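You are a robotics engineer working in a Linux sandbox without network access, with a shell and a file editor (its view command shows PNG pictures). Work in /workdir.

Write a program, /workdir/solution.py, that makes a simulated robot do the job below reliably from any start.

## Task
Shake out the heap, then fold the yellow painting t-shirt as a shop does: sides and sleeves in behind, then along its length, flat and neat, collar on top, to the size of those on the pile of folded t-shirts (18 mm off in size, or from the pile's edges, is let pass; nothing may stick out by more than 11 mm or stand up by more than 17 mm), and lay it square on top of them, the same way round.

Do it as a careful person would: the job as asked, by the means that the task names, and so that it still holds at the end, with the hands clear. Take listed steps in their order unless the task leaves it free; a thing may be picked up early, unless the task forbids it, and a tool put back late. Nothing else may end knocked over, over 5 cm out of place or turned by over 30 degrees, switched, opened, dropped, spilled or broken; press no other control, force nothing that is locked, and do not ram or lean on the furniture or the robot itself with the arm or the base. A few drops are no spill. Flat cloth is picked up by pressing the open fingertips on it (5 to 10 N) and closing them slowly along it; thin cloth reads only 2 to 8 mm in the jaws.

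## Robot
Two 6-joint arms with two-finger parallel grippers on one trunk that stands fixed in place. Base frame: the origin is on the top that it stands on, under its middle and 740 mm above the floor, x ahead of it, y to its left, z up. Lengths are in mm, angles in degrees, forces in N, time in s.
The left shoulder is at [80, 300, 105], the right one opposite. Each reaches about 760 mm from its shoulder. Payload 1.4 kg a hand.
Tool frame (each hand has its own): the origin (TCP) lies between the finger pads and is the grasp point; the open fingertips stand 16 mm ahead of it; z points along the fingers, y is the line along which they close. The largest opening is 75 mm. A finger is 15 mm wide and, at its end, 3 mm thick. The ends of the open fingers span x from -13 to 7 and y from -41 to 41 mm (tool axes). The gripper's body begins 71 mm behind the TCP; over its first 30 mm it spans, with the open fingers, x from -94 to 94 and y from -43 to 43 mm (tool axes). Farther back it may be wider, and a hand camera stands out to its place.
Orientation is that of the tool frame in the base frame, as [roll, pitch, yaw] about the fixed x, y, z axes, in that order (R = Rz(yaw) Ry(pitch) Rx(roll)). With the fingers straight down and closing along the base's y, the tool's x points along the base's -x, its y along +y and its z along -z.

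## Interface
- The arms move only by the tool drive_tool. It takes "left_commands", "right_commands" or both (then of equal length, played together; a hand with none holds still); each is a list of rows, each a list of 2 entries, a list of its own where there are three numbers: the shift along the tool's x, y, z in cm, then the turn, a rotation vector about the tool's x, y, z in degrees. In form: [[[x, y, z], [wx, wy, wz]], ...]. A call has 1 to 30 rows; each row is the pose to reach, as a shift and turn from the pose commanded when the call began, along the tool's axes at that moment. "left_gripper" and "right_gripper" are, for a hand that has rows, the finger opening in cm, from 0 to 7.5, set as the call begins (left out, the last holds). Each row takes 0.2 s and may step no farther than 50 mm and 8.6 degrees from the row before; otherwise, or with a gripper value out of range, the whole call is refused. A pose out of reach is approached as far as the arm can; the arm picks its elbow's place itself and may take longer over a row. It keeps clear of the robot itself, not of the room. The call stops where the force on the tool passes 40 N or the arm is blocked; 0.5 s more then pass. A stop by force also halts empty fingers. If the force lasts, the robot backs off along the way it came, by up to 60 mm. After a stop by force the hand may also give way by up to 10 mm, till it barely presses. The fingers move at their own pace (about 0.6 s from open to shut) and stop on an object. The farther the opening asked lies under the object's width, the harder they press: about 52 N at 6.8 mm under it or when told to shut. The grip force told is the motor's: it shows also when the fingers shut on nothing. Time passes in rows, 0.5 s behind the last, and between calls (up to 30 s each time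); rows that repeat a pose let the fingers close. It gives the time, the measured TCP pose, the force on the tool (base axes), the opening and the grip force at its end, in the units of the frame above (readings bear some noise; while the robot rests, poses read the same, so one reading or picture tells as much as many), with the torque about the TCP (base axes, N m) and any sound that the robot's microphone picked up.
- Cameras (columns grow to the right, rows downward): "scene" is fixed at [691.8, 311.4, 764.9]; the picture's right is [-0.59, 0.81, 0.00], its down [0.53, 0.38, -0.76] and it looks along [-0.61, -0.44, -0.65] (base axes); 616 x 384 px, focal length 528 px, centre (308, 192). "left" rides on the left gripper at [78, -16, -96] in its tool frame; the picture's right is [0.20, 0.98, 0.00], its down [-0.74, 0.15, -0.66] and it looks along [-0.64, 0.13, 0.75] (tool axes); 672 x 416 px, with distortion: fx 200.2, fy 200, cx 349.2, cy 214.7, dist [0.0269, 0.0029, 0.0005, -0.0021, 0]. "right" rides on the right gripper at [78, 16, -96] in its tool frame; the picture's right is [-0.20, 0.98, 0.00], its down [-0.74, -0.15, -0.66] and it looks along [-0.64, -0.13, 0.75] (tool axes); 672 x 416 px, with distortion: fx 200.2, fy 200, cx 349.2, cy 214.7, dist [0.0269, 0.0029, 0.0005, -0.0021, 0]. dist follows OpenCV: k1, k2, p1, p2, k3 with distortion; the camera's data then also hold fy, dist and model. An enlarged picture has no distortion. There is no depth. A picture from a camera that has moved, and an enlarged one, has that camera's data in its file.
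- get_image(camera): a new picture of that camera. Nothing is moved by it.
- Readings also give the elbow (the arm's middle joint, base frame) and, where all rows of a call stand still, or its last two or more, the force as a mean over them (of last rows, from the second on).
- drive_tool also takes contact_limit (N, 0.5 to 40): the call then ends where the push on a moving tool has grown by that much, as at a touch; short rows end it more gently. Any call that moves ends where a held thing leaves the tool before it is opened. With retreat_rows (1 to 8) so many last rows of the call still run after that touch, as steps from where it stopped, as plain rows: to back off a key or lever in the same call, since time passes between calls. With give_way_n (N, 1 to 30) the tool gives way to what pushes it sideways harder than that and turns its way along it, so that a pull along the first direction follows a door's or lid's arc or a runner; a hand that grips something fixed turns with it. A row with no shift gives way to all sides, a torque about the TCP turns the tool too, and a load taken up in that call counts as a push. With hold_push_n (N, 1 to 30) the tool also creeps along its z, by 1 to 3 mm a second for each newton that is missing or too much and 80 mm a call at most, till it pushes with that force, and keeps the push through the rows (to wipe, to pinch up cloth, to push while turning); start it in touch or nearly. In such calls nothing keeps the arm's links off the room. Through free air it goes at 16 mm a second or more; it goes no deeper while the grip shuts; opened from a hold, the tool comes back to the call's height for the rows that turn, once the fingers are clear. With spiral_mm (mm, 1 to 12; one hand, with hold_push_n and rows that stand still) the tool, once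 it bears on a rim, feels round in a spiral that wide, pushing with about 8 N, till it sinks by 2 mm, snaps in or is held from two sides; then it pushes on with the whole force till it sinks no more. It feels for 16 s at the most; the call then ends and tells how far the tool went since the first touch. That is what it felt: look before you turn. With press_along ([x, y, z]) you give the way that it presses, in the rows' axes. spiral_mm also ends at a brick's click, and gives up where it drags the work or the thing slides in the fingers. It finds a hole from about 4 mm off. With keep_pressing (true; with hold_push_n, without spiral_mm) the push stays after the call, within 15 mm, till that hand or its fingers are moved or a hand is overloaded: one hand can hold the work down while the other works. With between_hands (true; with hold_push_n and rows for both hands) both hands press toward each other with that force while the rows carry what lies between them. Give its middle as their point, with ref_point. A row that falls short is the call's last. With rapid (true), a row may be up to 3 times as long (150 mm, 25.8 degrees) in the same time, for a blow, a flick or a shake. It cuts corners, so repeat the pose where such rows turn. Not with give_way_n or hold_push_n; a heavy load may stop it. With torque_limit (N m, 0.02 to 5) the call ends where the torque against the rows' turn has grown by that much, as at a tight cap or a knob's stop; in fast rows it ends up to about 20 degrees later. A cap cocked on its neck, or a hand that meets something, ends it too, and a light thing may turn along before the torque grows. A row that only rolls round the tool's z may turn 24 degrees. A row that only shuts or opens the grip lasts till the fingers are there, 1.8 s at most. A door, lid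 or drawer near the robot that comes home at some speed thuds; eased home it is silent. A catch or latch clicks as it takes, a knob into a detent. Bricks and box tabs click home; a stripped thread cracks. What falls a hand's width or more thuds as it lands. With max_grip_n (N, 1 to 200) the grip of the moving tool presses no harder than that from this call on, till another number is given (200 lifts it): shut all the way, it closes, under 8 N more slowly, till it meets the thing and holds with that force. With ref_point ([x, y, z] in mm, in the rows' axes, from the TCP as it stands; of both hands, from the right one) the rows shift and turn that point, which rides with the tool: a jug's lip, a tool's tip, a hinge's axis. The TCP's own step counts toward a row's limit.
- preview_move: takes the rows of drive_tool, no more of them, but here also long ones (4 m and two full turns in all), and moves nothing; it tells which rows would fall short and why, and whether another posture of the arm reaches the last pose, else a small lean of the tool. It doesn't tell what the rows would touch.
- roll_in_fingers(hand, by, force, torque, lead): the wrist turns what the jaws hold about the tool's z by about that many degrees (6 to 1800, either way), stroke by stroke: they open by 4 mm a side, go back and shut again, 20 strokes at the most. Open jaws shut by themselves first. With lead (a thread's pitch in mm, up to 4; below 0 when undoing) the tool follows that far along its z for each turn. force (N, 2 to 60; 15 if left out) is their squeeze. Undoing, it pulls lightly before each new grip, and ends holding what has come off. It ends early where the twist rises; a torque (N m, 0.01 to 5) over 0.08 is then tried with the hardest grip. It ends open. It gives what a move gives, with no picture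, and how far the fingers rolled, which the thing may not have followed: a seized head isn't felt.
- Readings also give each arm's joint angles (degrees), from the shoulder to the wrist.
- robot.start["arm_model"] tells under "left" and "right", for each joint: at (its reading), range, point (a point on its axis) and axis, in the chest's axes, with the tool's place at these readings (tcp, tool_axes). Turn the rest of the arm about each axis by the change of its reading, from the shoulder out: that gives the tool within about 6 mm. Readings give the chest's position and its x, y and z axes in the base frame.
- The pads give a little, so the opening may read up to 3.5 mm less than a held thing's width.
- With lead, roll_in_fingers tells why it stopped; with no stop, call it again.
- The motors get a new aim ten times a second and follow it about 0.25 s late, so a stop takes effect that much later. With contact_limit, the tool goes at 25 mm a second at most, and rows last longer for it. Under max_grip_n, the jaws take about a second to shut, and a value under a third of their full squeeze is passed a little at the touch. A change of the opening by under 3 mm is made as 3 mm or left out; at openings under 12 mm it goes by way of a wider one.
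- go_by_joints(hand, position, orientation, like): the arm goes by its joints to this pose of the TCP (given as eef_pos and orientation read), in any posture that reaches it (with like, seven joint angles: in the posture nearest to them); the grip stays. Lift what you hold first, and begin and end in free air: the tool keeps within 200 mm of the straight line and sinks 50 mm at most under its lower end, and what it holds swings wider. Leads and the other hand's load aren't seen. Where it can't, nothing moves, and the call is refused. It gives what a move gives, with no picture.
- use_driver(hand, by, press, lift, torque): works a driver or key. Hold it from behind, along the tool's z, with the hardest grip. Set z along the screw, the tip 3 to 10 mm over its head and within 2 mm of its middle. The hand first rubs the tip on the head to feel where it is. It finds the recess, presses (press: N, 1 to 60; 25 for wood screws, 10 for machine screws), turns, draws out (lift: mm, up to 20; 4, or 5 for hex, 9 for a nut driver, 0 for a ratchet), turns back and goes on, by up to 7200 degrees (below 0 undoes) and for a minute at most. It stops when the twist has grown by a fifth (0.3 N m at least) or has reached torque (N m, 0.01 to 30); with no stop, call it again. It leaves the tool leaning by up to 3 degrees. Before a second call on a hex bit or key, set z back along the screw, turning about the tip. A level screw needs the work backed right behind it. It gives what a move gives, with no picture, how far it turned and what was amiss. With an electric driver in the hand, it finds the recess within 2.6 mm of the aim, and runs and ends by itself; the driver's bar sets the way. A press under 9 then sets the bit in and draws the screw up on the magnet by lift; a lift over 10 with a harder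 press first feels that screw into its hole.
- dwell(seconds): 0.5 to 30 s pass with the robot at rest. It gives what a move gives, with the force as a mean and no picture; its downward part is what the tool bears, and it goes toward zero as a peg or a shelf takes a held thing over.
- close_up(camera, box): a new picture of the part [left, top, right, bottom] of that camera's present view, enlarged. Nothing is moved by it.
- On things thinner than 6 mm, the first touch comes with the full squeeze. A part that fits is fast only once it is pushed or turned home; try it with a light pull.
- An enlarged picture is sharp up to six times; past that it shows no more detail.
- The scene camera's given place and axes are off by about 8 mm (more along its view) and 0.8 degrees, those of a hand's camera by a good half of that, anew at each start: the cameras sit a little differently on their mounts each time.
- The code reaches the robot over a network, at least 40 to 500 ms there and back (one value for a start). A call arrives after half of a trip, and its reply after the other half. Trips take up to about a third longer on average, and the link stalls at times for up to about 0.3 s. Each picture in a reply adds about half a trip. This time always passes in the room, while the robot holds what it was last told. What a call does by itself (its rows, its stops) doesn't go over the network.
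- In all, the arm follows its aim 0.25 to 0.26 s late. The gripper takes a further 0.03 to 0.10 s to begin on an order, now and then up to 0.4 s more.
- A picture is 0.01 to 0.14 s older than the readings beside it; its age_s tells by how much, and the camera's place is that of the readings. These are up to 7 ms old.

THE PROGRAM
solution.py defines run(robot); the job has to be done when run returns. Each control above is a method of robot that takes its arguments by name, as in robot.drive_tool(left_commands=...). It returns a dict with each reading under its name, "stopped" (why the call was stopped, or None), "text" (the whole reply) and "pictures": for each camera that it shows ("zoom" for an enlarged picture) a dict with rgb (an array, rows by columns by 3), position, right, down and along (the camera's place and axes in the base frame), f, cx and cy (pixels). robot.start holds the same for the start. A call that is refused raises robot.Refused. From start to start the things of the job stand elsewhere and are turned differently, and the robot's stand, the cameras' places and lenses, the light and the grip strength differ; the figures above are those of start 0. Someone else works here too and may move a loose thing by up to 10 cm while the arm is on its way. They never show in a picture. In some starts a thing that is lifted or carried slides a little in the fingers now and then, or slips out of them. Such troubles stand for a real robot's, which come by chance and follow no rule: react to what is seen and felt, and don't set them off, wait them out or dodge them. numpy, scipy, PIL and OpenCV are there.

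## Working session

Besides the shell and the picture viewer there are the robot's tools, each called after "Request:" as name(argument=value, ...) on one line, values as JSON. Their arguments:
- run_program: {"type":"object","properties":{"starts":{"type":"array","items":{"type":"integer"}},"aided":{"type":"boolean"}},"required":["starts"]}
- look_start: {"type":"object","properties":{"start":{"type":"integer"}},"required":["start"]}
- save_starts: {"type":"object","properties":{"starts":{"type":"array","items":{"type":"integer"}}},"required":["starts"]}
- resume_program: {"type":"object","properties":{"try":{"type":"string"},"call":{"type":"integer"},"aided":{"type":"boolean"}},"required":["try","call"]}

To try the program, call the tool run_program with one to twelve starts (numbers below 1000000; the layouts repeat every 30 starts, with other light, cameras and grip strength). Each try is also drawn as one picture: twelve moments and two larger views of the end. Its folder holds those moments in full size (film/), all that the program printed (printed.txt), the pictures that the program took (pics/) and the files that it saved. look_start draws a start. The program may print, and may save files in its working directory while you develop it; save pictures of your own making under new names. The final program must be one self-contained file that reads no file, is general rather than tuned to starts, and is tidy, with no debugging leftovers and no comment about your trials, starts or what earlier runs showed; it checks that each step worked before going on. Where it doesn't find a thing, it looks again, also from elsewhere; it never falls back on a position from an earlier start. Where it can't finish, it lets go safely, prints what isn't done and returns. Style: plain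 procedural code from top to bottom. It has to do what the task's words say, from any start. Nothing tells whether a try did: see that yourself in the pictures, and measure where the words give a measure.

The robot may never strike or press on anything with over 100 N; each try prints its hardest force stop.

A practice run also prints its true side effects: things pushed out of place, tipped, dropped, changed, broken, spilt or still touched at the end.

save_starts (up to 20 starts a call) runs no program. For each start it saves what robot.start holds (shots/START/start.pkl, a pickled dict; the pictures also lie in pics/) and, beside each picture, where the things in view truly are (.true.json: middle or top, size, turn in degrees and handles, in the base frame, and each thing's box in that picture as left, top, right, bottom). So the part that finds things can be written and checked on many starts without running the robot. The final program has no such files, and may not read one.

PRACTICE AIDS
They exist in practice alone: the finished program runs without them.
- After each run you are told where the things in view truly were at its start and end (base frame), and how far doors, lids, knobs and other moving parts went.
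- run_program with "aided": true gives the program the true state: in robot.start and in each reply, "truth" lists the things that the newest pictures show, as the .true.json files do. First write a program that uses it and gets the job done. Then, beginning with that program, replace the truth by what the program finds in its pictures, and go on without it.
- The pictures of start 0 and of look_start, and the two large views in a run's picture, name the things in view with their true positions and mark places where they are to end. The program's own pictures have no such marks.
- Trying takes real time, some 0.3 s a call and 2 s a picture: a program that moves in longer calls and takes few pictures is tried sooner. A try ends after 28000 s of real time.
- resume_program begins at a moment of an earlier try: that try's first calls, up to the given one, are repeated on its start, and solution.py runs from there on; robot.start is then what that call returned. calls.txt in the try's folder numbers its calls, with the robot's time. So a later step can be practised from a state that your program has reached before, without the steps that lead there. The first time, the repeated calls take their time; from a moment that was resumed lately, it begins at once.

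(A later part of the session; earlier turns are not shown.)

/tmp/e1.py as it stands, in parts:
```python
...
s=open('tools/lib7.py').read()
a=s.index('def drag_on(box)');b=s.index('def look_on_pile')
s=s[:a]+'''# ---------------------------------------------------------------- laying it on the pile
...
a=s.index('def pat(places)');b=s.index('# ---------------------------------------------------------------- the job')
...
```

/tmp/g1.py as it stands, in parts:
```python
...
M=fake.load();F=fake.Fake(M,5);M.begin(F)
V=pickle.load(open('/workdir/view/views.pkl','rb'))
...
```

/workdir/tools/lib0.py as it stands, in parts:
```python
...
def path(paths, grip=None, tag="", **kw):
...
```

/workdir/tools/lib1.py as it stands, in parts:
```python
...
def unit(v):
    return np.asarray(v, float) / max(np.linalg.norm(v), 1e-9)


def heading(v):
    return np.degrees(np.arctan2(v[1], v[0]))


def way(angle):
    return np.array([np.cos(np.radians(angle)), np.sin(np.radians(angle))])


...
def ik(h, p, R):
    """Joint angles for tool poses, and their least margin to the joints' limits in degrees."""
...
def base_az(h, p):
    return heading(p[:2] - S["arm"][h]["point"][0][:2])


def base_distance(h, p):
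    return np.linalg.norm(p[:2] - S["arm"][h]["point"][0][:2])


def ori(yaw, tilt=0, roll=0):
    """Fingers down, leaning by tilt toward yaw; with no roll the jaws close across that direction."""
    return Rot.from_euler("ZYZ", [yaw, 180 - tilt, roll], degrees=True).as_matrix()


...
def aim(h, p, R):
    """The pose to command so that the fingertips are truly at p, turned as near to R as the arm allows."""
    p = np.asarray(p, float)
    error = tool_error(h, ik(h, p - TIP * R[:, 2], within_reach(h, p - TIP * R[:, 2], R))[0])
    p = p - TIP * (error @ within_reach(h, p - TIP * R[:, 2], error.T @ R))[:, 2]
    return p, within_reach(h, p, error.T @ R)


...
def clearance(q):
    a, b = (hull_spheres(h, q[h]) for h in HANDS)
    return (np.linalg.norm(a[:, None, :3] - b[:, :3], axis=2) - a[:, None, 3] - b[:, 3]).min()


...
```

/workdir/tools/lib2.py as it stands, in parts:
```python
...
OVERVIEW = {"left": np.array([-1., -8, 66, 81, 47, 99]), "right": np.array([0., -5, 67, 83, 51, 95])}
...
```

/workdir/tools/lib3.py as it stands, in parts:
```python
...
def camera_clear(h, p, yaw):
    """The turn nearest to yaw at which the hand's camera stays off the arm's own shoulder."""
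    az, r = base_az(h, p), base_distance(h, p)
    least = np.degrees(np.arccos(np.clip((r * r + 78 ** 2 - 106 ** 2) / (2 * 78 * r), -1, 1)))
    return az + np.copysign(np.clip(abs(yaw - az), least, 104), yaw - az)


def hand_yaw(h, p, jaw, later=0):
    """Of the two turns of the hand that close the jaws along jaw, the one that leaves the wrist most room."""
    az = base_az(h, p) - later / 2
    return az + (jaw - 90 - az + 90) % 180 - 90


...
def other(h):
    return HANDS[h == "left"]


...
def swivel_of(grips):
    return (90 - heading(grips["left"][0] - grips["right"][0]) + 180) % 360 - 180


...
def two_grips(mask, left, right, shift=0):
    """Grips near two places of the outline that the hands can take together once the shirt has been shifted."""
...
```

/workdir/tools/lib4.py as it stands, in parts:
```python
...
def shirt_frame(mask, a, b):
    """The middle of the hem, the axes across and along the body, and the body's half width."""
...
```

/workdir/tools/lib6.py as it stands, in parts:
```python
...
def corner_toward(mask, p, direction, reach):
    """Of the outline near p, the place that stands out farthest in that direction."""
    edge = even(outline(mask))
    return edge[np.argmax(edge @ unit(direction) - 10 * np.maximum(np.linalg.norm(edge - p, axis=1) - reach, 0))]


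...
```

```bash
cd /workdir && cat > /tmp/g2.py <<'E'
import sys;sys.path.insert(0,'/tmp')
from g1 import *
def turn_of(h,p,jaw,sw,lean):
    yaw=M.hand_yaw(h,p,jaw,sw)
    yaw=M.camera_clear(h,p-1.7*(lean@M.way(yaw))*M.way(yaw),yaw)
    return M.ori(yaw,lean@M.way(yaw))
def qq(h,p,R):
    tcp,R=M.aim(h,np.r_[p,0],R);q,margin=M.ik(h,tcp,R)
    return q if margin>=3 and R[2,2]<-0.8 and 100<p[0]<535 and M.base_distance(h,p)>128 else None
def why(grips):
    sw=M.swivel_of(grips);out=[]
    near=min(M.HANDS,key=lambda h:M.base_distance(h,grips[h][0]));p=grips[near][0]
    d=M.unit(grips[M.other(near)][0]-p);b=M.way(M.base_az(near,p))
    for lean,jaw in ((0*d,None),(30*d,M.heading(d)+90),(30*b,M.heading(b)+90),(30*M.unit(b+d),M.heading(b+d)+90)):
        q={h:qq(h,p,turn_of(h,p,jaw if h==near and jaw else j,sw,lean*(h==near))) for h,(p,j) in grips.items()}
        out.append(None if any(v is None for v in q.values()) else [round(M.clearance({h:M.OVERVIEW[h]+s*(q[h]-M.OVERVIEW[h]) for h in M.HANDS})) for s in(1,.9,.75,.5)])
    print('   ',{h:(np.int32(p).tolist(),round(j)) for h,(p,j) in grips.items()},round(sw),out)
    return True
M.room_for=why
for k in('031/65/08_in','031/68/09_in','031/75/07_in','031/87/11_in','031/83/07_in'):
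    v=V[k];mask=v['mask'];print(k)
    frame=M.shirt_frame(mask,v['held']['left'],v['held']['right'])
    corner=M.corner_toward(mask,v['held']['left'],frame[1][0]-frame[1][1],60)
    for at in(340,260): M.two_grips(mask,corner,frame[0]+[frame[2]+10,at]@frame[1])
for k in V:
  if k[:3]=='031' and k.endswith('_side'):
    v=V[k];mask=v['mask'];far=v['held']['left'];print(k)
    M.two_grips(mask,M.corner_toward(mask, far - [290, 0], [-1, 0.8], 110),M.corner_toward(mask, far, [1, 1], 60))
E
python /tmp/g2.py
```

```text
031/65/08_in
    {'left': ([122, 83], -33), 'right': ([393, 174], 145)} -109 [[54, 61, 42, 40], [99, 93, 63, 39], [101, 95, 58, 80], [121, 106, 66, 72]]
    {'left': ([122, 83], -33), 'right': ([311, 138], -79)} -106 [[-15, 6, 35, 83], [45, 46, 64, 70], [42, 56, 60, 117], [71, 77, 74, 100]]
031/68/09_in
    {'left': ([142, 124], -36), 'right': ([443, 195], 142)} -103 [[90, 101, 85, 70], [132, 133, 99, 77], [119, 119, 88, 95], [136, 139, 106, 105]]
    {'left': ([142, 124], -36), 'right': ([362, 174], 147)} -103 [[47, 50, 47, 50], [95, 78, 57, 50], [77, 62, 47, 79], [95, 82, 63, 87]]
031/75/07_in
    {'left': ([174, 50], -43), 'right': ([423, 181], 143)} -118 [[15, 34, 18, 26], [43, 44, 29, 13], [75, 71, 29, 71], [74, 76, 31, 57]]
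    {'left': ([174, 50], -43), 'right': ([369, 109], 143)} -107 [[13, 13, 8, 26], [53, 35, 14, 16], [59, 33, 16, 77], [62, 36, 15, 58]]
031/87/11_in
    {'left': ([148, 146], -50), 'right': ([469, 164], 139)} -93 [[125, 133, 115, 93], [166, 160, 128, 111], [140, 136, 111, 112], [167, 163, 134, 125]]
    {'left': ([148, 146], -50), 'right': ([395, 132], 142)} -87 [[96, 96, 82, 79], [130, 118, 99, 98], [104, 95, 85, 94], [129, 119, 102, 111]]
031/83/07_in
    {'left': ([179, 126], -41), 'right': ([518, 170], 136)} -97 [None, None, None, None]
    {'left': ([179, 126], -41), 'right': ([437, 143], 140)} -94 [[87, 91, 69, 72], [126, 106, 85, 84], [116, 98, 81, 104], [127, 109, 90, 109]]
031/65/15_side
    {'left': ([281, 93], -46), 'right': ([499, 107], 133)} -94 [[46, 57, 44, 76], [80, 65, 66, 81], [80, 66, 70, 120], [81, 66, 68, 103]]
031/65/16_side
    {'left': ([206, 202], -43), 'right': ([469, 192], 140)} -88 [None, None, None, None]
031/65/17_side
    {'left': ([169, 205], -37), 'right': ([416, 212], 145)} -92 [[98, 110, 93, 103], [127, 127, 122, 121], [98, 101, 105, 101], [116, 114, 113, 103]]
031/68/14_side
    {'left': ([249, 69], -40), 'right': ([513, 53], 128)} -87 [[88, 90, 61, 77], [119, 97, 82, 92], [122, 99, 87, 123], [123, 98, 84, 114]]
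031/68/15_side
    {'left': ([254, 118], -36), 'right': ([515, 105], 132)} -87 [[97, 98, 71, 88], [126, 107, 96, 105], [126, 110, 103, 133], [127, 109, 100, 125]]
031/69/07_side
    {'left': ([250, 118], -52), 'right': ([500, 105], 133)} -87 [[80, 87, 74, 90], [118, 101, 92, 103], [118, 104, 98, 132], [118, 103, 95, 123]]
031/82/11_side
    {'left': ([194, 102], -21), 'right': ([500, 69], 130)} -84 [[133, 132, 96, 88], [166, 142, 113, 109], [168, 144, 119, 134], [168, 144, 116, 125]]
031/83/08_side
    {'left': ([205, 133], -48), 'right': ([499, 106], 133)} -85 [[121, 125, 102, 98], [159, 140, 118, 118], [156, 137, 118, 130], [161, 143, 123, 133]]
031/85/08_side
    {'left': ([234, 62], -35), 'right': ([485, 78], 132)} -94 [[67, 71, 44, 62], [95, 78, 61, 70], [104, 79, 65, 110], [105, 79, 63, 99]]
031/86/08_side
    {'left': ([269, 109], -47), 'right': ([505, 78], 130)} -82 [[84, 89, 69, 91], [110, 96, 95, 108], [111, 98, 99, 135], [111, 97, 97, 125]]
031/87/12_side
    {'left': ([264, 67], -65), 'right': ([495, 80], 131)} -93 [[34, 45, 53, 76], [87, 66, 60, 75], [88, 68, 65, 115], [88, 67, 62, 99]]
031/87/13_side
    {'left': ([226, 134], -51), 'right': ([458, 177], 140)} -101 [[48, 57, 57, 75], [90, 79, 68, 75], [94, 83, 78, 116], [96, 82, 73, 105]]
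031/87/14_side
    {'left': ([142, 138], -43), 'right': ([425, 176], 142)} -98 [[95, 101, 88, 75], [144, 129, 100, 85], [118, 106, 84, 97], [146, 132, 108, 112]]
```

```bash
cd /workdir && grep -E "^(body|sleeve|STRIP|length|PACKET|flip|ONPILE)" runs/025_start*/log.txt runs/029*/log.txt runs/031_start{87,70}/log.txt| sed 's/runs.//;s/.log.txt//' | cut -c1-170; python - <<'E'
import glob,cv2,numpy as np
rows=[]
for d in sorted(glob.glob('/workdir/runs/025_start*')+glob.glob('/workdir/runs/031_start*')):
    if not glob.glob(d+'/*_sides.png'): continue
    r=[]
    for n in('body','sleeve','sides','length'):
        im=cv2.imread(sorted(glob.glob(d+'/[0-9][0-9]_%s.png'%n))[-1])[30:320,90:310].copy()
        cv2.putText(im,d[-11:],(2,12),0,.4,(0,0,255),1);r.append(im)
    rows.append(np.hstack(r))
cv2.imwrite('/workdir/view/a.png',np.hstack([np.vstack(rows[:5]),np.vstack(rows[5:10])]))
E
```

```text
025_start48:flip left out 176 at 62 fold 96 bite 6
025_start48:flip right out 176 at 62 fold 96 bite 6
025_start48:flip right out 176 at 62 fold 96 bite 13
025_start48:body [ 60 -50] 2 len 451 [[98, 97, 97, 96, 93, 94, 157], [67, 92, 80, 84, 86, 102, 149]] []
025_start49:flip left out 169 at 62 fold 95 bite 6
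025_start49:flip right out 165 at 62 fold 95 bite 6
025_start49:body [ 60 -25] 5 len 449 [[77, 83, 86, 86, 88, 90, 164], [81, 81, 80, 83, 86, 99, 141]] []
025_start50:flip left out 173 at 62 fold 97 bite 6
025_start50:flip right out 171 at 62 fold 97 bite 6
025_start50:body [ 71 -76] 6 len 463 [[80, 79, 82, 82, 83, 86, 101], [80, 82, 83, 81, 80, 94, 125]] []
025_start50:flip left out 200 at 344 fold 105 bite 6
025_start50:sleeve left 100 [88 88 87 88 87 88 91]
025_start50:flip right out 182 at 334 fold 112 bite 6
025_start50:sleeve right 107 [ 91  93  98 104 108 109 107]
025_start50:STRIP [398 -52] 1 [188 253] [  7. 213.]
025_start50:length 455 held 433 skew 7 end 262
025_start50:PACKET [356 -61] -3 [224 241] [9. 7.] 444.0
025_start50:ONPILE dragged [[12, -44], [45, 24], [0, 2], [26, -26]] size [206 246] off [-29   4] 83.1 out [31. 23.]
025_start50:ONPILE patted [[16, -37], [44, 25], [0, 1], [23, -25]] size [200 258] off [-26   3] 85.2 out [36. 16.]
025_start51:flip left out 171 at 62 fold 98 bite 6
025_start51:flip right out 169 at 62 fold 98 bite 6
025_start51:flip right out 169 at 62 fold 98 bite 13
025_start51:body [73 24] -7 len 475 [[108, 107, 110, 110, 110, 118, 130], [94, 102, 111, 116, 122, 135, 145]] []
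025_start51:flip left out 222 at 351 fold 106 bite 6
025_start51:sleeve left 101 [113 112 110 107 104 102 100]
025_start51:flip right out 203 at 383 fold 100 bite 6
025_start51:sleeve right 95 [101 103 103 103 104 104 105]
025_start51:STRIP [408 -16] -10 [212 268] [  8. 205.]
025_start51:length 465 held 440 skew -4 end 266
025_start51:PACKET [347 -14] -14 [219 233] [6. 7.] 572.0
025_start51:ONPILE dragged [[25, -4], [13, 8], [14, 6], [-2, 6]] size [223 239] off [5 0] -1.2 out [7. 5.]
025_start51:ONPILE patted [[23, 2], [9, 11], [13, 3], [-1, 6]] size [222 239] off [5 1] -0.1 out [3. 7.]
025_start53:flip left out 172 at 62 fold 99 bite 6
025_start53:flip right out 178 at 62 fold 99 bite 6
025_start53:body [ 70 -28] 2 len 445 [[82, 99, 92, 94, 99, 101, 139], [87, 92, 87, 86, 87, 92, 151]] []
025_start54:flip left out 170 at 62 fold 100 bite 6
025_start54:flip right out 172 at 62 fold 100 bite 6
025_start54:body [65 -6] 1 len 448 [[93, 95, 97, 100, 103, 107, 124], [80, 88, 92, 96, 104, 113, 152]] []
025_start57:flip left out 170 at 62 fold 99 bite 6
025_start57:flip right out 170 at 62 fold 99 bite 6
025_start57:body [ 57 -14] 0 len 459 [[84, 98, 97, 98, 100, 103, 110], [91, 91, 86, 85, 89, 101, 123]] []
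025_start57:flip left out 197 at 348 fold 107 bite 6
025_start57:sleeve left 102 [105 105 103 102  95  91  97]
025_start57:flip right out 214 at 325 fold 109 bite 6
025_start57:sleeve right 104 [95 96 93 92 94 92 94]
025_start57:STRIP [384 -10] -2 [196 248] [ 12. 206.]
025_start57:length 449 held 426 skew 4 end 268
025_start57:PACKET [367  -8] -4 [206 223] [6. 5.] 576.0
025_start57:ONPILE dragged [[31, 15], [-1, 35], [12, -19], [-6, -26]] size [227 222] off [11 22] 9.8 out [7. 9.]
025_start57:ONPILE patted [[33, 15], [-2, 27], [12, -12], [-4, -22]] size [227 228] off [12 21] 10.3 out [ 5. 10.]
025_start58:flip left out 167 at 62 fold 96 bite 6
025_start58:flip right out 159 at 62 fold 96 bite 6
025_start58:body [ 62 -50] 5 len 456 [[98, 94, 97, 97, 96, 96, 97], [68, 73, 79, 85, 92, 131, 145]] []
025_start58:flip left out 191 at 353 fold 104 bite 6
025_start58:sleeve left 99 [ 99 105 103 103  98  90  80]
025_start58:flip right out 187 at 358 fold 105 bite 6
025_start58:sleeve right 100 [ 99 100  99 100 102  99  94]
025_start58:STRIP [389 -23] 3 [195 249] [  4. 206.]
025_start58:length 447 held 420 skew 9 end 265
025_start58:PACKET [343 -27] 0 [183 233] [11.  8.] 276.0
025_start58:ONPILE dragged [[-25, -41], [45, -3], [-39, -47], [50, -24]] size [212 204] off [-46   1] 28.9 out [29. 13.]
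025_start58:ONPILE patted [[-22, -39], [46, -7], [-21, -34], [48, -4]] size [214 229] off [-48  -7] 35.4 out [29. 10.]
025_start59:flip left out 172 at 62 fold 95 bite 6
025_start59:flip right out 171 at 62 fold 95 bite 6
025_start59:body [ 64 -24] 3 len 468 [[80, 86, 90, 93, 95, 97, 100], [88, 91, 94, 95, 95, 93, 102]] []
025_start59:flip left out 187 at 351 fold 103 bite 6
025_start59:sleeve left 98 [101 102 102 103 101  96  98]
025_start59:flip right out 180 at 351 fold 100 bite 6
025_start59:sleeve right 95 [92 90 88 85 86 93 96]
025_start59:STRIP [396  -1] 1 [191 259] [ 14. 209.]
025_start59:length 461 held 441 skew -5 end 262
025_start59:PACKET [354  -9] -1 [200 230] [1. 6.] 520.0
025_start59:ONPILE dragged [[-2, 3], [35, 1], [-11, -37], [36, -11]] size [221 207] off [-19   9] 4.8 out [19. 13.]
025_start59:ONPILE patted [[0, 7], [27, 9], [-8, -25], [41, -5]] size [220 217] off [-18   9] 6.4 out [20. 14.]
029_start59:ONPILE laid [[8, -6], [8, -2], [-7, 4], [0, 0]] size [200 222] off [-2 -1] 2.2 out [4. 5.]
029_start59:ONPILE patted [[6, -2], [9, 0], [0, 10], [-1, 9]] size [202 232] off [ 0 -3] -0.4 out [4. 5.]
029_start59:ONPILE patted [[6, -2], [9, 0], [0, 12], [-1, 9]] size [201 232] off [-1 -4] -0.3 out [4. 6.]
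031_start87:flip left out 171 at 36 fold 101 bite 6
031_start87:flip right out 171 at 36 fold 101 bite 6
031_start87:body [ 55 -17] 0 len 459 [[86, 93, 96, 100, 104, 110, 128], [87, 89, 90, 90, 93, 106, 171]] []
031_start87:flip left out 201 at 345 fold 107 bite 6
031_start87:sleeve left 102 [105 106 104 101  96  96  94]
031_start87:flip right out 232 at 321 fold 108 bite 6
031_start87:sleeve right 103 [99 99 97 93 95 93 91]
031_start87:STRIP [384 -15] -1 [200 247] [  5. 211.]
031_start87:length 449 held 425 skew 1 end 269 lower 2 1.3
031_start87:PACKET [374 -11] 1 [212 223] [8. 8.] 672.0
031_start87:ONPILE laid [[26, -19], [25, -24], [8, -2], [10, -1]] size [238 203] off [-2 -8] 1.9 out [10.  7.]
031_start87:ONPILE patted [[21, -16], [24, -19], [7, 0], [11, 2]] size [238 207] off [-3 -8] 0.6 out [7. 7.]
031_start87:ONPILE patted [[22, -17], [24, -19], [7, 1], [10, 2]] size [238 207] off [-2 -9] 0.6 out [7. 6.]
031_start70:flip left out 159 at 36 fold 99 bite 6
031_start70:flip right out 166 at 36 fold 99 bite 6
031_start70:body [ 65 -39] 6 len 467 [[99, 107, 111, 117, 120, 126, 145], [79, 90, 101, 111, 122, 137, 189]] []
031_start70:flip left out 228 at 376 fold 105 bite 6
031_start70:sleeve left 100 [102 101  99  97  96  93  90]
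031_start70:flip right out 238 at 329 fold 108 bite 6
031_start70:sleeve right 103 [100 100 101 102 105 108 108]
031_start70:STRIP [394  -8] 3 [202 255] [ 11. 202.]
031_start70:length 455 held 434 skew 8 end 265 lower -3 -0.1
031_start70:PACKET [359 -10] 9 [214 230] [8. 6.] 724.0
031_start70:ONPILE laid [[30, -14], [13, -3], [0, 8], [3, -2]] size [219 220] off [ 2 -4] 5.6 out [10.  4.]
031_start70:ONPILE patted [[27, -7], [16, 0], [2, 13], [0, 3]] size [219 231] off [ 2 -4] 3.0 out [9. 5.]
031_start70:ONPILE patted [[27, -7], [15, 0], [1, 13], [0, 3]] size [218 231] off [ 2 -4] 3.0 out [9. 5.]
```

View /workdir/view/a.png

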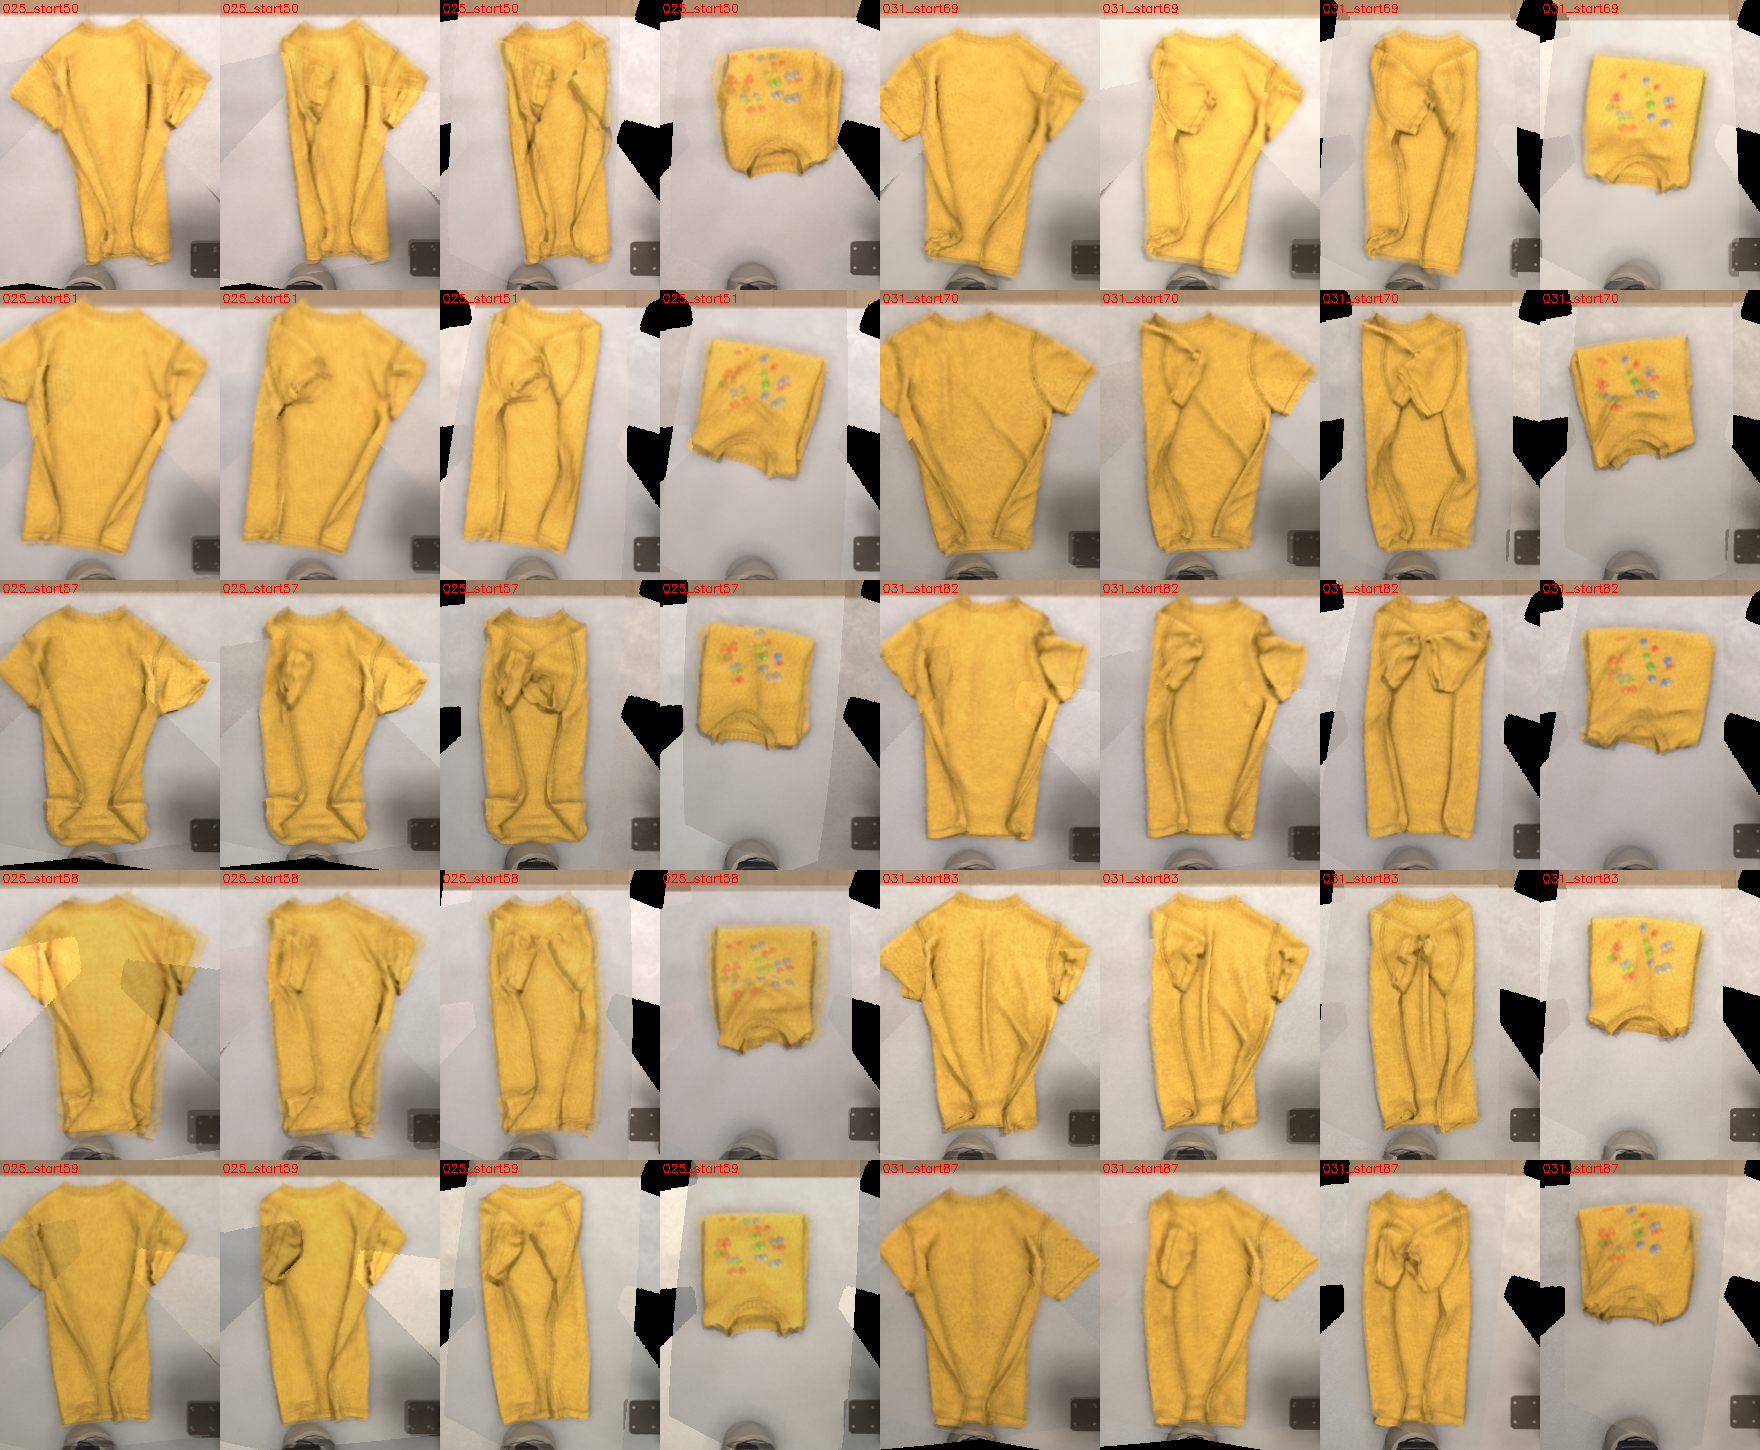

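```bash
cd /workdir && cat > tools/snaps.py <<'E'
import sys,glob,cv2,numpy as np
rows=[]
for s in sys.argv[2:]:
    d=glob.glob('/workdir/runs/%s_start%s*'%(sys.argv[1],s))[0];r=[]
    for f in sorted(glob.glob(d+'/snap*.jpg'))[2:6]:
        im=cv2.imread(f);im=np.vstack([im[20:360,90:610],im[20:360,742:1262]]);im=cv2.resize(im,None,fx=.72,fy=.72,interpolation=cv2.INTER_AREA)
        cv2.putText(im,s+' '+f.split('/')[-1],(2,14),0,.5,(0,0,255),1);r.append(im)
    rows.append(np.hstack(r))
cv2.imwrite('/workdir/view/a.png',np.vstack(rows))
E
python tools/snaps.py 031 87 70 83; grep -A12 "^carry {" runs/031_start87/log.txt | cut -c1-220;  grep -A12 "^carry {" runs/031_start83/log.txt | cut -c1-220
```

```text
carry {'left': [73.0, -39.0], 'right': [-73.0, -40.0]} size [212. 224.]
carry t=439.4/2679 | l [357 163 207] e[-2  0  0]/0 tilt55 F[ 1 -1  1] o7.3 g45 | r [365 -15 207] e[3 0 0]/0 tilt57 F[-4  0 -2] o5.0 g50 c134 
carry t=444.0/2709 | l [383 505 215] e[-1  3 -2]/1 tilt19 F[4 2 3] o6.6 g43 | r [424 351 196] e[2 0 3]/1 tilt83 F[-4 -6  0] o5.0 g50 c98 
carry t=446.0/2723 | l [345 495 142] e[-1  1 -1]/1 tilt3 F[6 2 2] o6.6 g43 | r [391 337 128] e[-2 -1  0]/0 tilt75 F[1 2 0] o5.0 g50 c118 
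carry t=448.2/2740 | l [306 495  74] e[ 1 -2 -4]/1 tilt33 F[-2 -4  1] o6.6 g42 | r [360 326  67] e[-2 -1 -3]/1 tilt69 F[4 6 0] o5.0 g50 c134 
placed {'left': [5.0, 0.0], 'right': [-3.0, 2.0]} far 80
open t=449.9/2752 | l [306 496  78] e[ 0 -3  0]/0 tilt36 F[1 2 0] o25.7 g0 | r [359 325  73] e[-1  0  1]/0 tilt68 F[ 0 -1 -1] o25.7 g0 c135 
off t=451.5/2759 | l [284 538 150] e[ 0 -4  1]/0 tilt3 F[-2 -3 -2] o25.7 g0 | r [362 270 141] e[0 0 0]/0 tilt67 F[ 4  5 -1] o25.7 g0 c166 
aside t=454.6/2762 | r [ 381 -449  325] e[ 1 -1  1]/0 tilt45 F[-3  0 -5] o74.9 g0 c542 
pile t=456.6/2763 | l [348 378 316] e[ 3 -1  1]/0 tilt42 F[1 2 2] o74.9 g0 | r [ 380 -449  326] e[ 2 -1  0]/0 tilt45 F[-1  0 -2] o74.9 g0 c490 
pile t=458.5/2765 | l [426 602 286] e[ 4 -1 -2]/0 tilt34 F[1 2 1] o74.9 g0 c548 
ONPILE laid [[26, -19], [25, -24], [8, -2], [10, -1]] size [238 203] off [-2 -8] 1.9 out [10.  7.]
   T [[287, 389, 52], [259, 441, 47], [329, 474, 52], [404, 337, 42]] [267, 397, 50] 0.26 87.0
carry {'left': [65.0, -44.0], 'right': [-65.0, -42.0]} size [202. 226.]
carry t=441.1/2680 | l [344 133 208] e[ 2  1 -1]/1 tilt55 F[3 1 1] o5.9 g54 | r [351 -28 207] e[ 2 -1 -1]/1 tilt56 F[-2 -1 -2] o4.7 g58 c117 
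carry t=446.6/2711 | l [388 454 212] e[-2  3  1]/1 tilt17 F[1 0 0] o5.6 g53 | r [437 317 198] e[0 0 2]/1 tilt83 F[ 7  8 -1] o4.7 g58 c98 
carry t=449.9/2733 | l [325 432 140] e[1 1 1]/1 tilt2 F[3 2 1] o5.6 g53 | r [381 295 134] e[-2 -3 -4]/1 tilt70 F[-4 -5  0] o4.7 g58 c101 
carry t=453.4/2760 | l [283 433  65] e[ 3 -2  0]/0 tilt55 F[ 0 -2  2] o5.3 g52 | r [344 280  67] e[ 2 -1 -4]/1 tilt67 F[2 2 1] o4.7 g58 c121 
placed {'left': [6.0, -2.0], 'right': [-1.0, -1.0]} far 105
open t=455.5/2775 | l [286 432  73] e[ 0 -1  1]/0 tilt54 F[ 0  2 -1] o26.4 g0 | r [346 279  75] e[ 0  0 -3]/1 tilt67 F[ 4  6 -1] o25.7 g0 c121 
off t=457.9/2785 | l [266 466 150] e[-2  1  1]/0 tilt2 F[ 1  1 -1] o26.4 g0 | r [353 225 142] e[-1  0 -1]/1 tilt67 F[ 0  0 -2] o25.7 g0 c193 
aside t=461.1/2786 | r [ 385 -451  326] e[-3  1  0]/0 tilt45 F[ 2  0 -1] o74.7 g0 c530 
pile t=463.3/2788 | l [322 327 310] e[-2 -2 -1]/0 tilt34 F[ 1  0 -1] o75.0 g0 | r [ 384 -451  326] e[-2  1 -1]/0 tilt45 F[ 0  1 -2] o74.7 g0 c498 
pile t=465.8/2790 | l [405 560 292] e[ 0 -2 -3]/0 tilt34 F[-1 -2 -2] o75.0 g0 c536 
ONPILE laid [[26, -16], [13, 4], [5, 6], [-10, 0]] size [220 215] off [ 7 -6] -0.4 out [14. 19.]
   T [[324, 279, 43], [292, 372, 71], [302, 427, 52], [413, 325, 49]] [263, 330, 46] 0.27 91.0
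```

View /workdir/view/a.png

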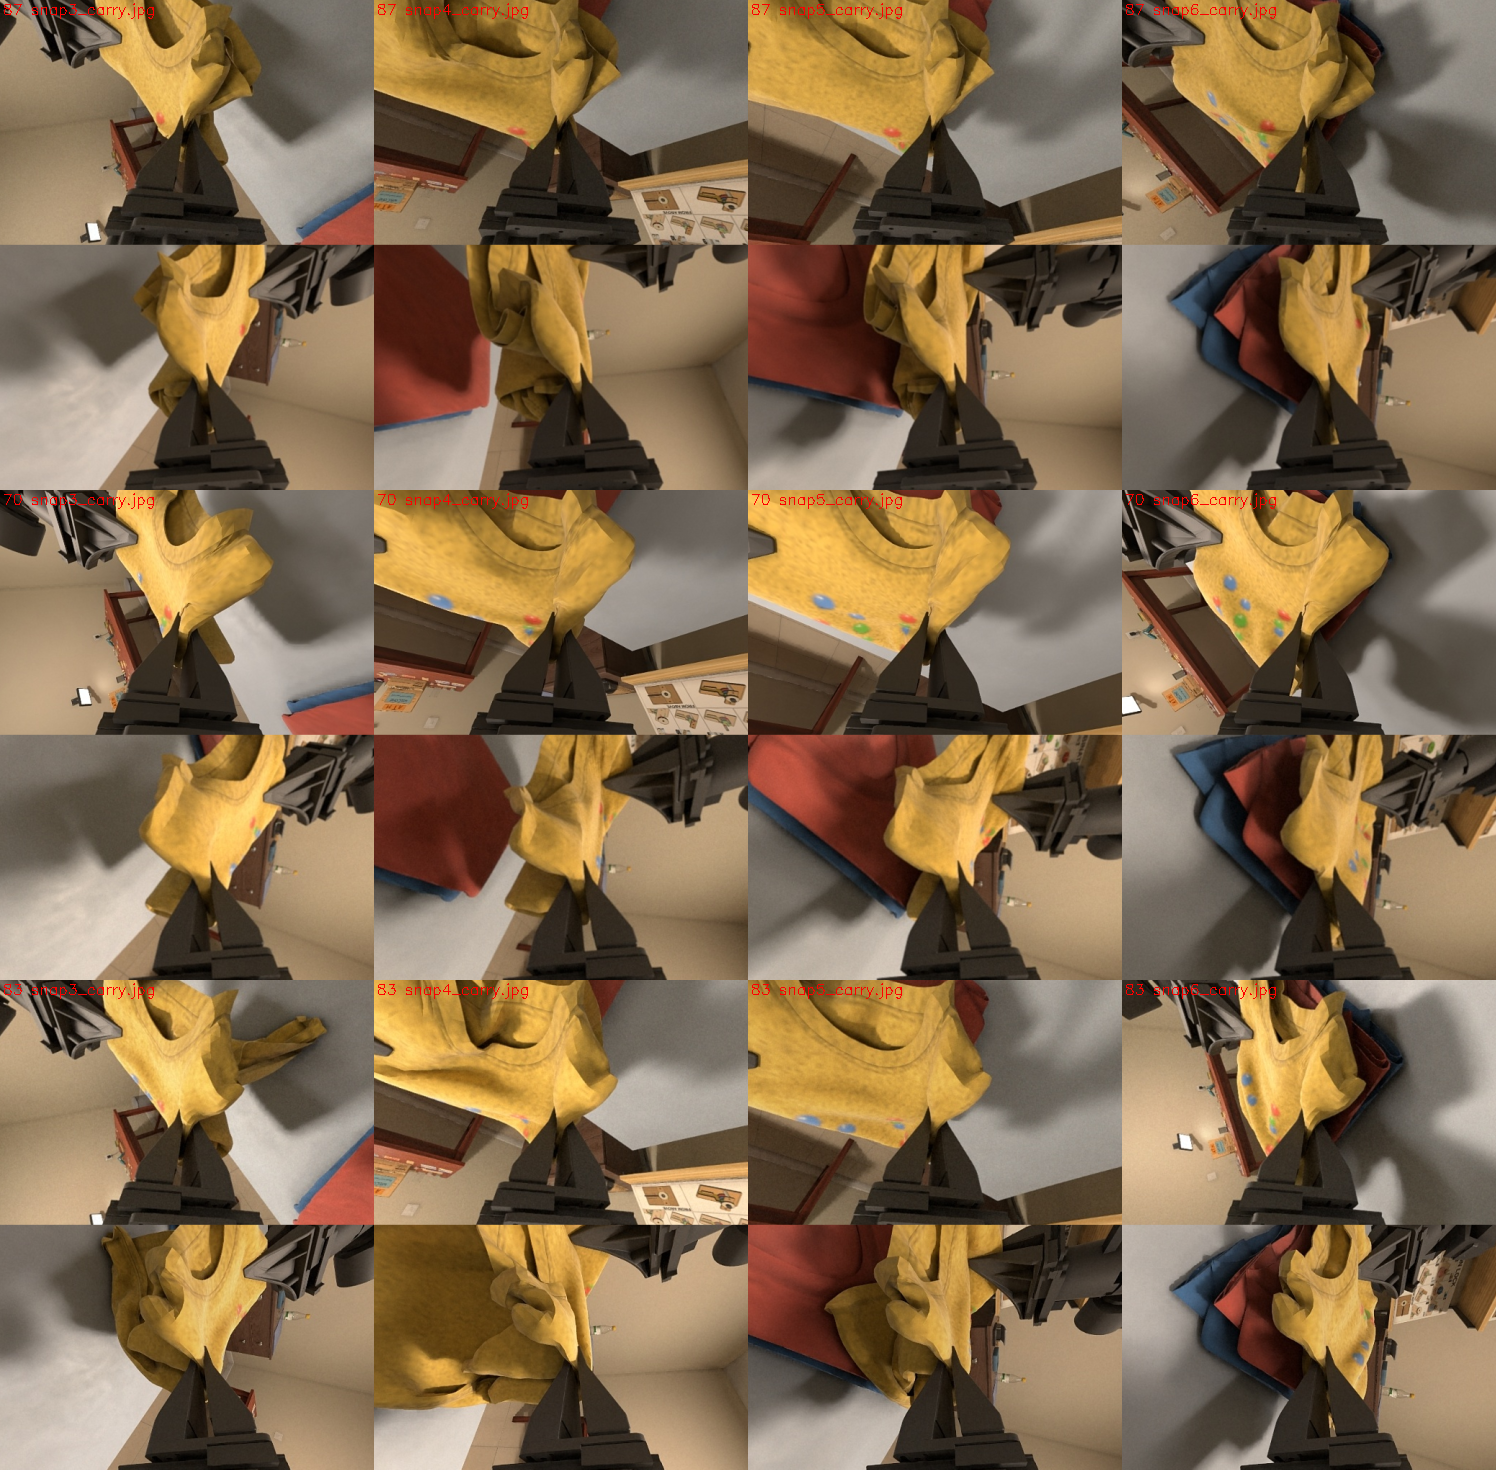

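```bash
cd /workdir && cat /tmp/r2.py; cat tools/exp_base.py | head -60; cat tools/exp2.py
```

```text
import sys,glob,pickle,numpy as np,cv2,os
sys.path.insert(0,'/workdir/tools');import fake
os.makedirs('/tmp/f_start0',exist_ok=True);os.chdir('/tmp/f_start0')
piles=pickle.load(open('/tmp/piles.pkl','rb'))
pics=pickle.load(open(sorted(glob.glob('/workdir/runs/025_start59/*[0-9]_length.pkl'))[-1],'rb'))[0]
for n in range(30):
    M=fake.load();F=fake.Fake(M,0);M.begin(F);M.S["dry"]=1;M.swing_to(M.CLOSE)
    rng=np.random.default_rng(n)
    for h in M.HANDS: M.S['offsets'][h]=np.radians(rng.normal(0,1,6)*[1,3,3,3,.4,.4])
    c,ang=piles[n];M.S['pile']=(np.array(c)+[3,8],M.axes_along(ang),np.array([100,116.]))
    mask=M.merge(pics,15)[1];box=M.fit_box(mask)
    rec=[];d0=M.drive
    def drive(paths,**k):
        for i in range(len(next(iter(paths.values())))):
            qm={h:M.ik(h,*paths[h][min(i,len(paths[h])-1)]) if h in paths else (M.joints(h),99) for h in M.HANDS}
            rec.append((qm['left'][1],qm['right'][1],M.clearance({h:qm[h][0] for h in M.HANDS})))
        return d0(paths,**k)
    M.drive=drive
    t=F.r['clock'];M.scoop(mask,box);M.carry(box);t1=F.r['clock'];M.pat(M.S['pile'])
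    print(n,np.int32(c),ang,np.min(rec,0).round(1),round(t1-t,1),round(F.r['clock']-t1,1))


def resume_setup(robot, src):
    import glob, re
    begin(robot)
    for l in open(src + "/log.txt"):
        if l.startswith("offsets"):
            S["offsets"][l.split()[1]] = np.radians([float(x) for x in re.findall(r"-?\d+\.\d*", l)])
    pic, (p, R) = prepare("left", robot.get_image(camera="left")["pictures"]["left"]), pose("left")
    S["mount"] = dict(pic, position=R.T @ (pic["position"] - p), axes=R.T @ pic["axes"])
    pics, _, box = pickle.load(open(sorted(glob.glob(src + "/*_pile.pkl"))[-1], "rb"))
    seen = pickle.load(open(sorted(glob.glob(src + "/*_pile.pkl"))[-2], "rb"))[2]
    mask = footprint(pics, is_red, PILE_TOP - 12)
    S.update(pile=box, pile_seen_from=seen, pile_reach=corner_reach(mask, box), pile_edge=box[0][1] - box[2] @ np.abs(box[1][:, 1]))
    pics = pickle.load(open(sorted(glob.glob(src + "/*[0-9]_length.pkl"))[-1], "rb"))[0]
    return merge(pics, 15)[1]




def run(robot):
    mask = resume_setup(robot, "/workdir/runs/025_start%d" % start_no())
    S["snaps"] = 1
    box = fit_box(mask)
    if scoop(mask, box):
        carry(box)
    log("RESULT", misfit_on_pile())
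    take_off()
    S["name"] = "one"
    look()
```

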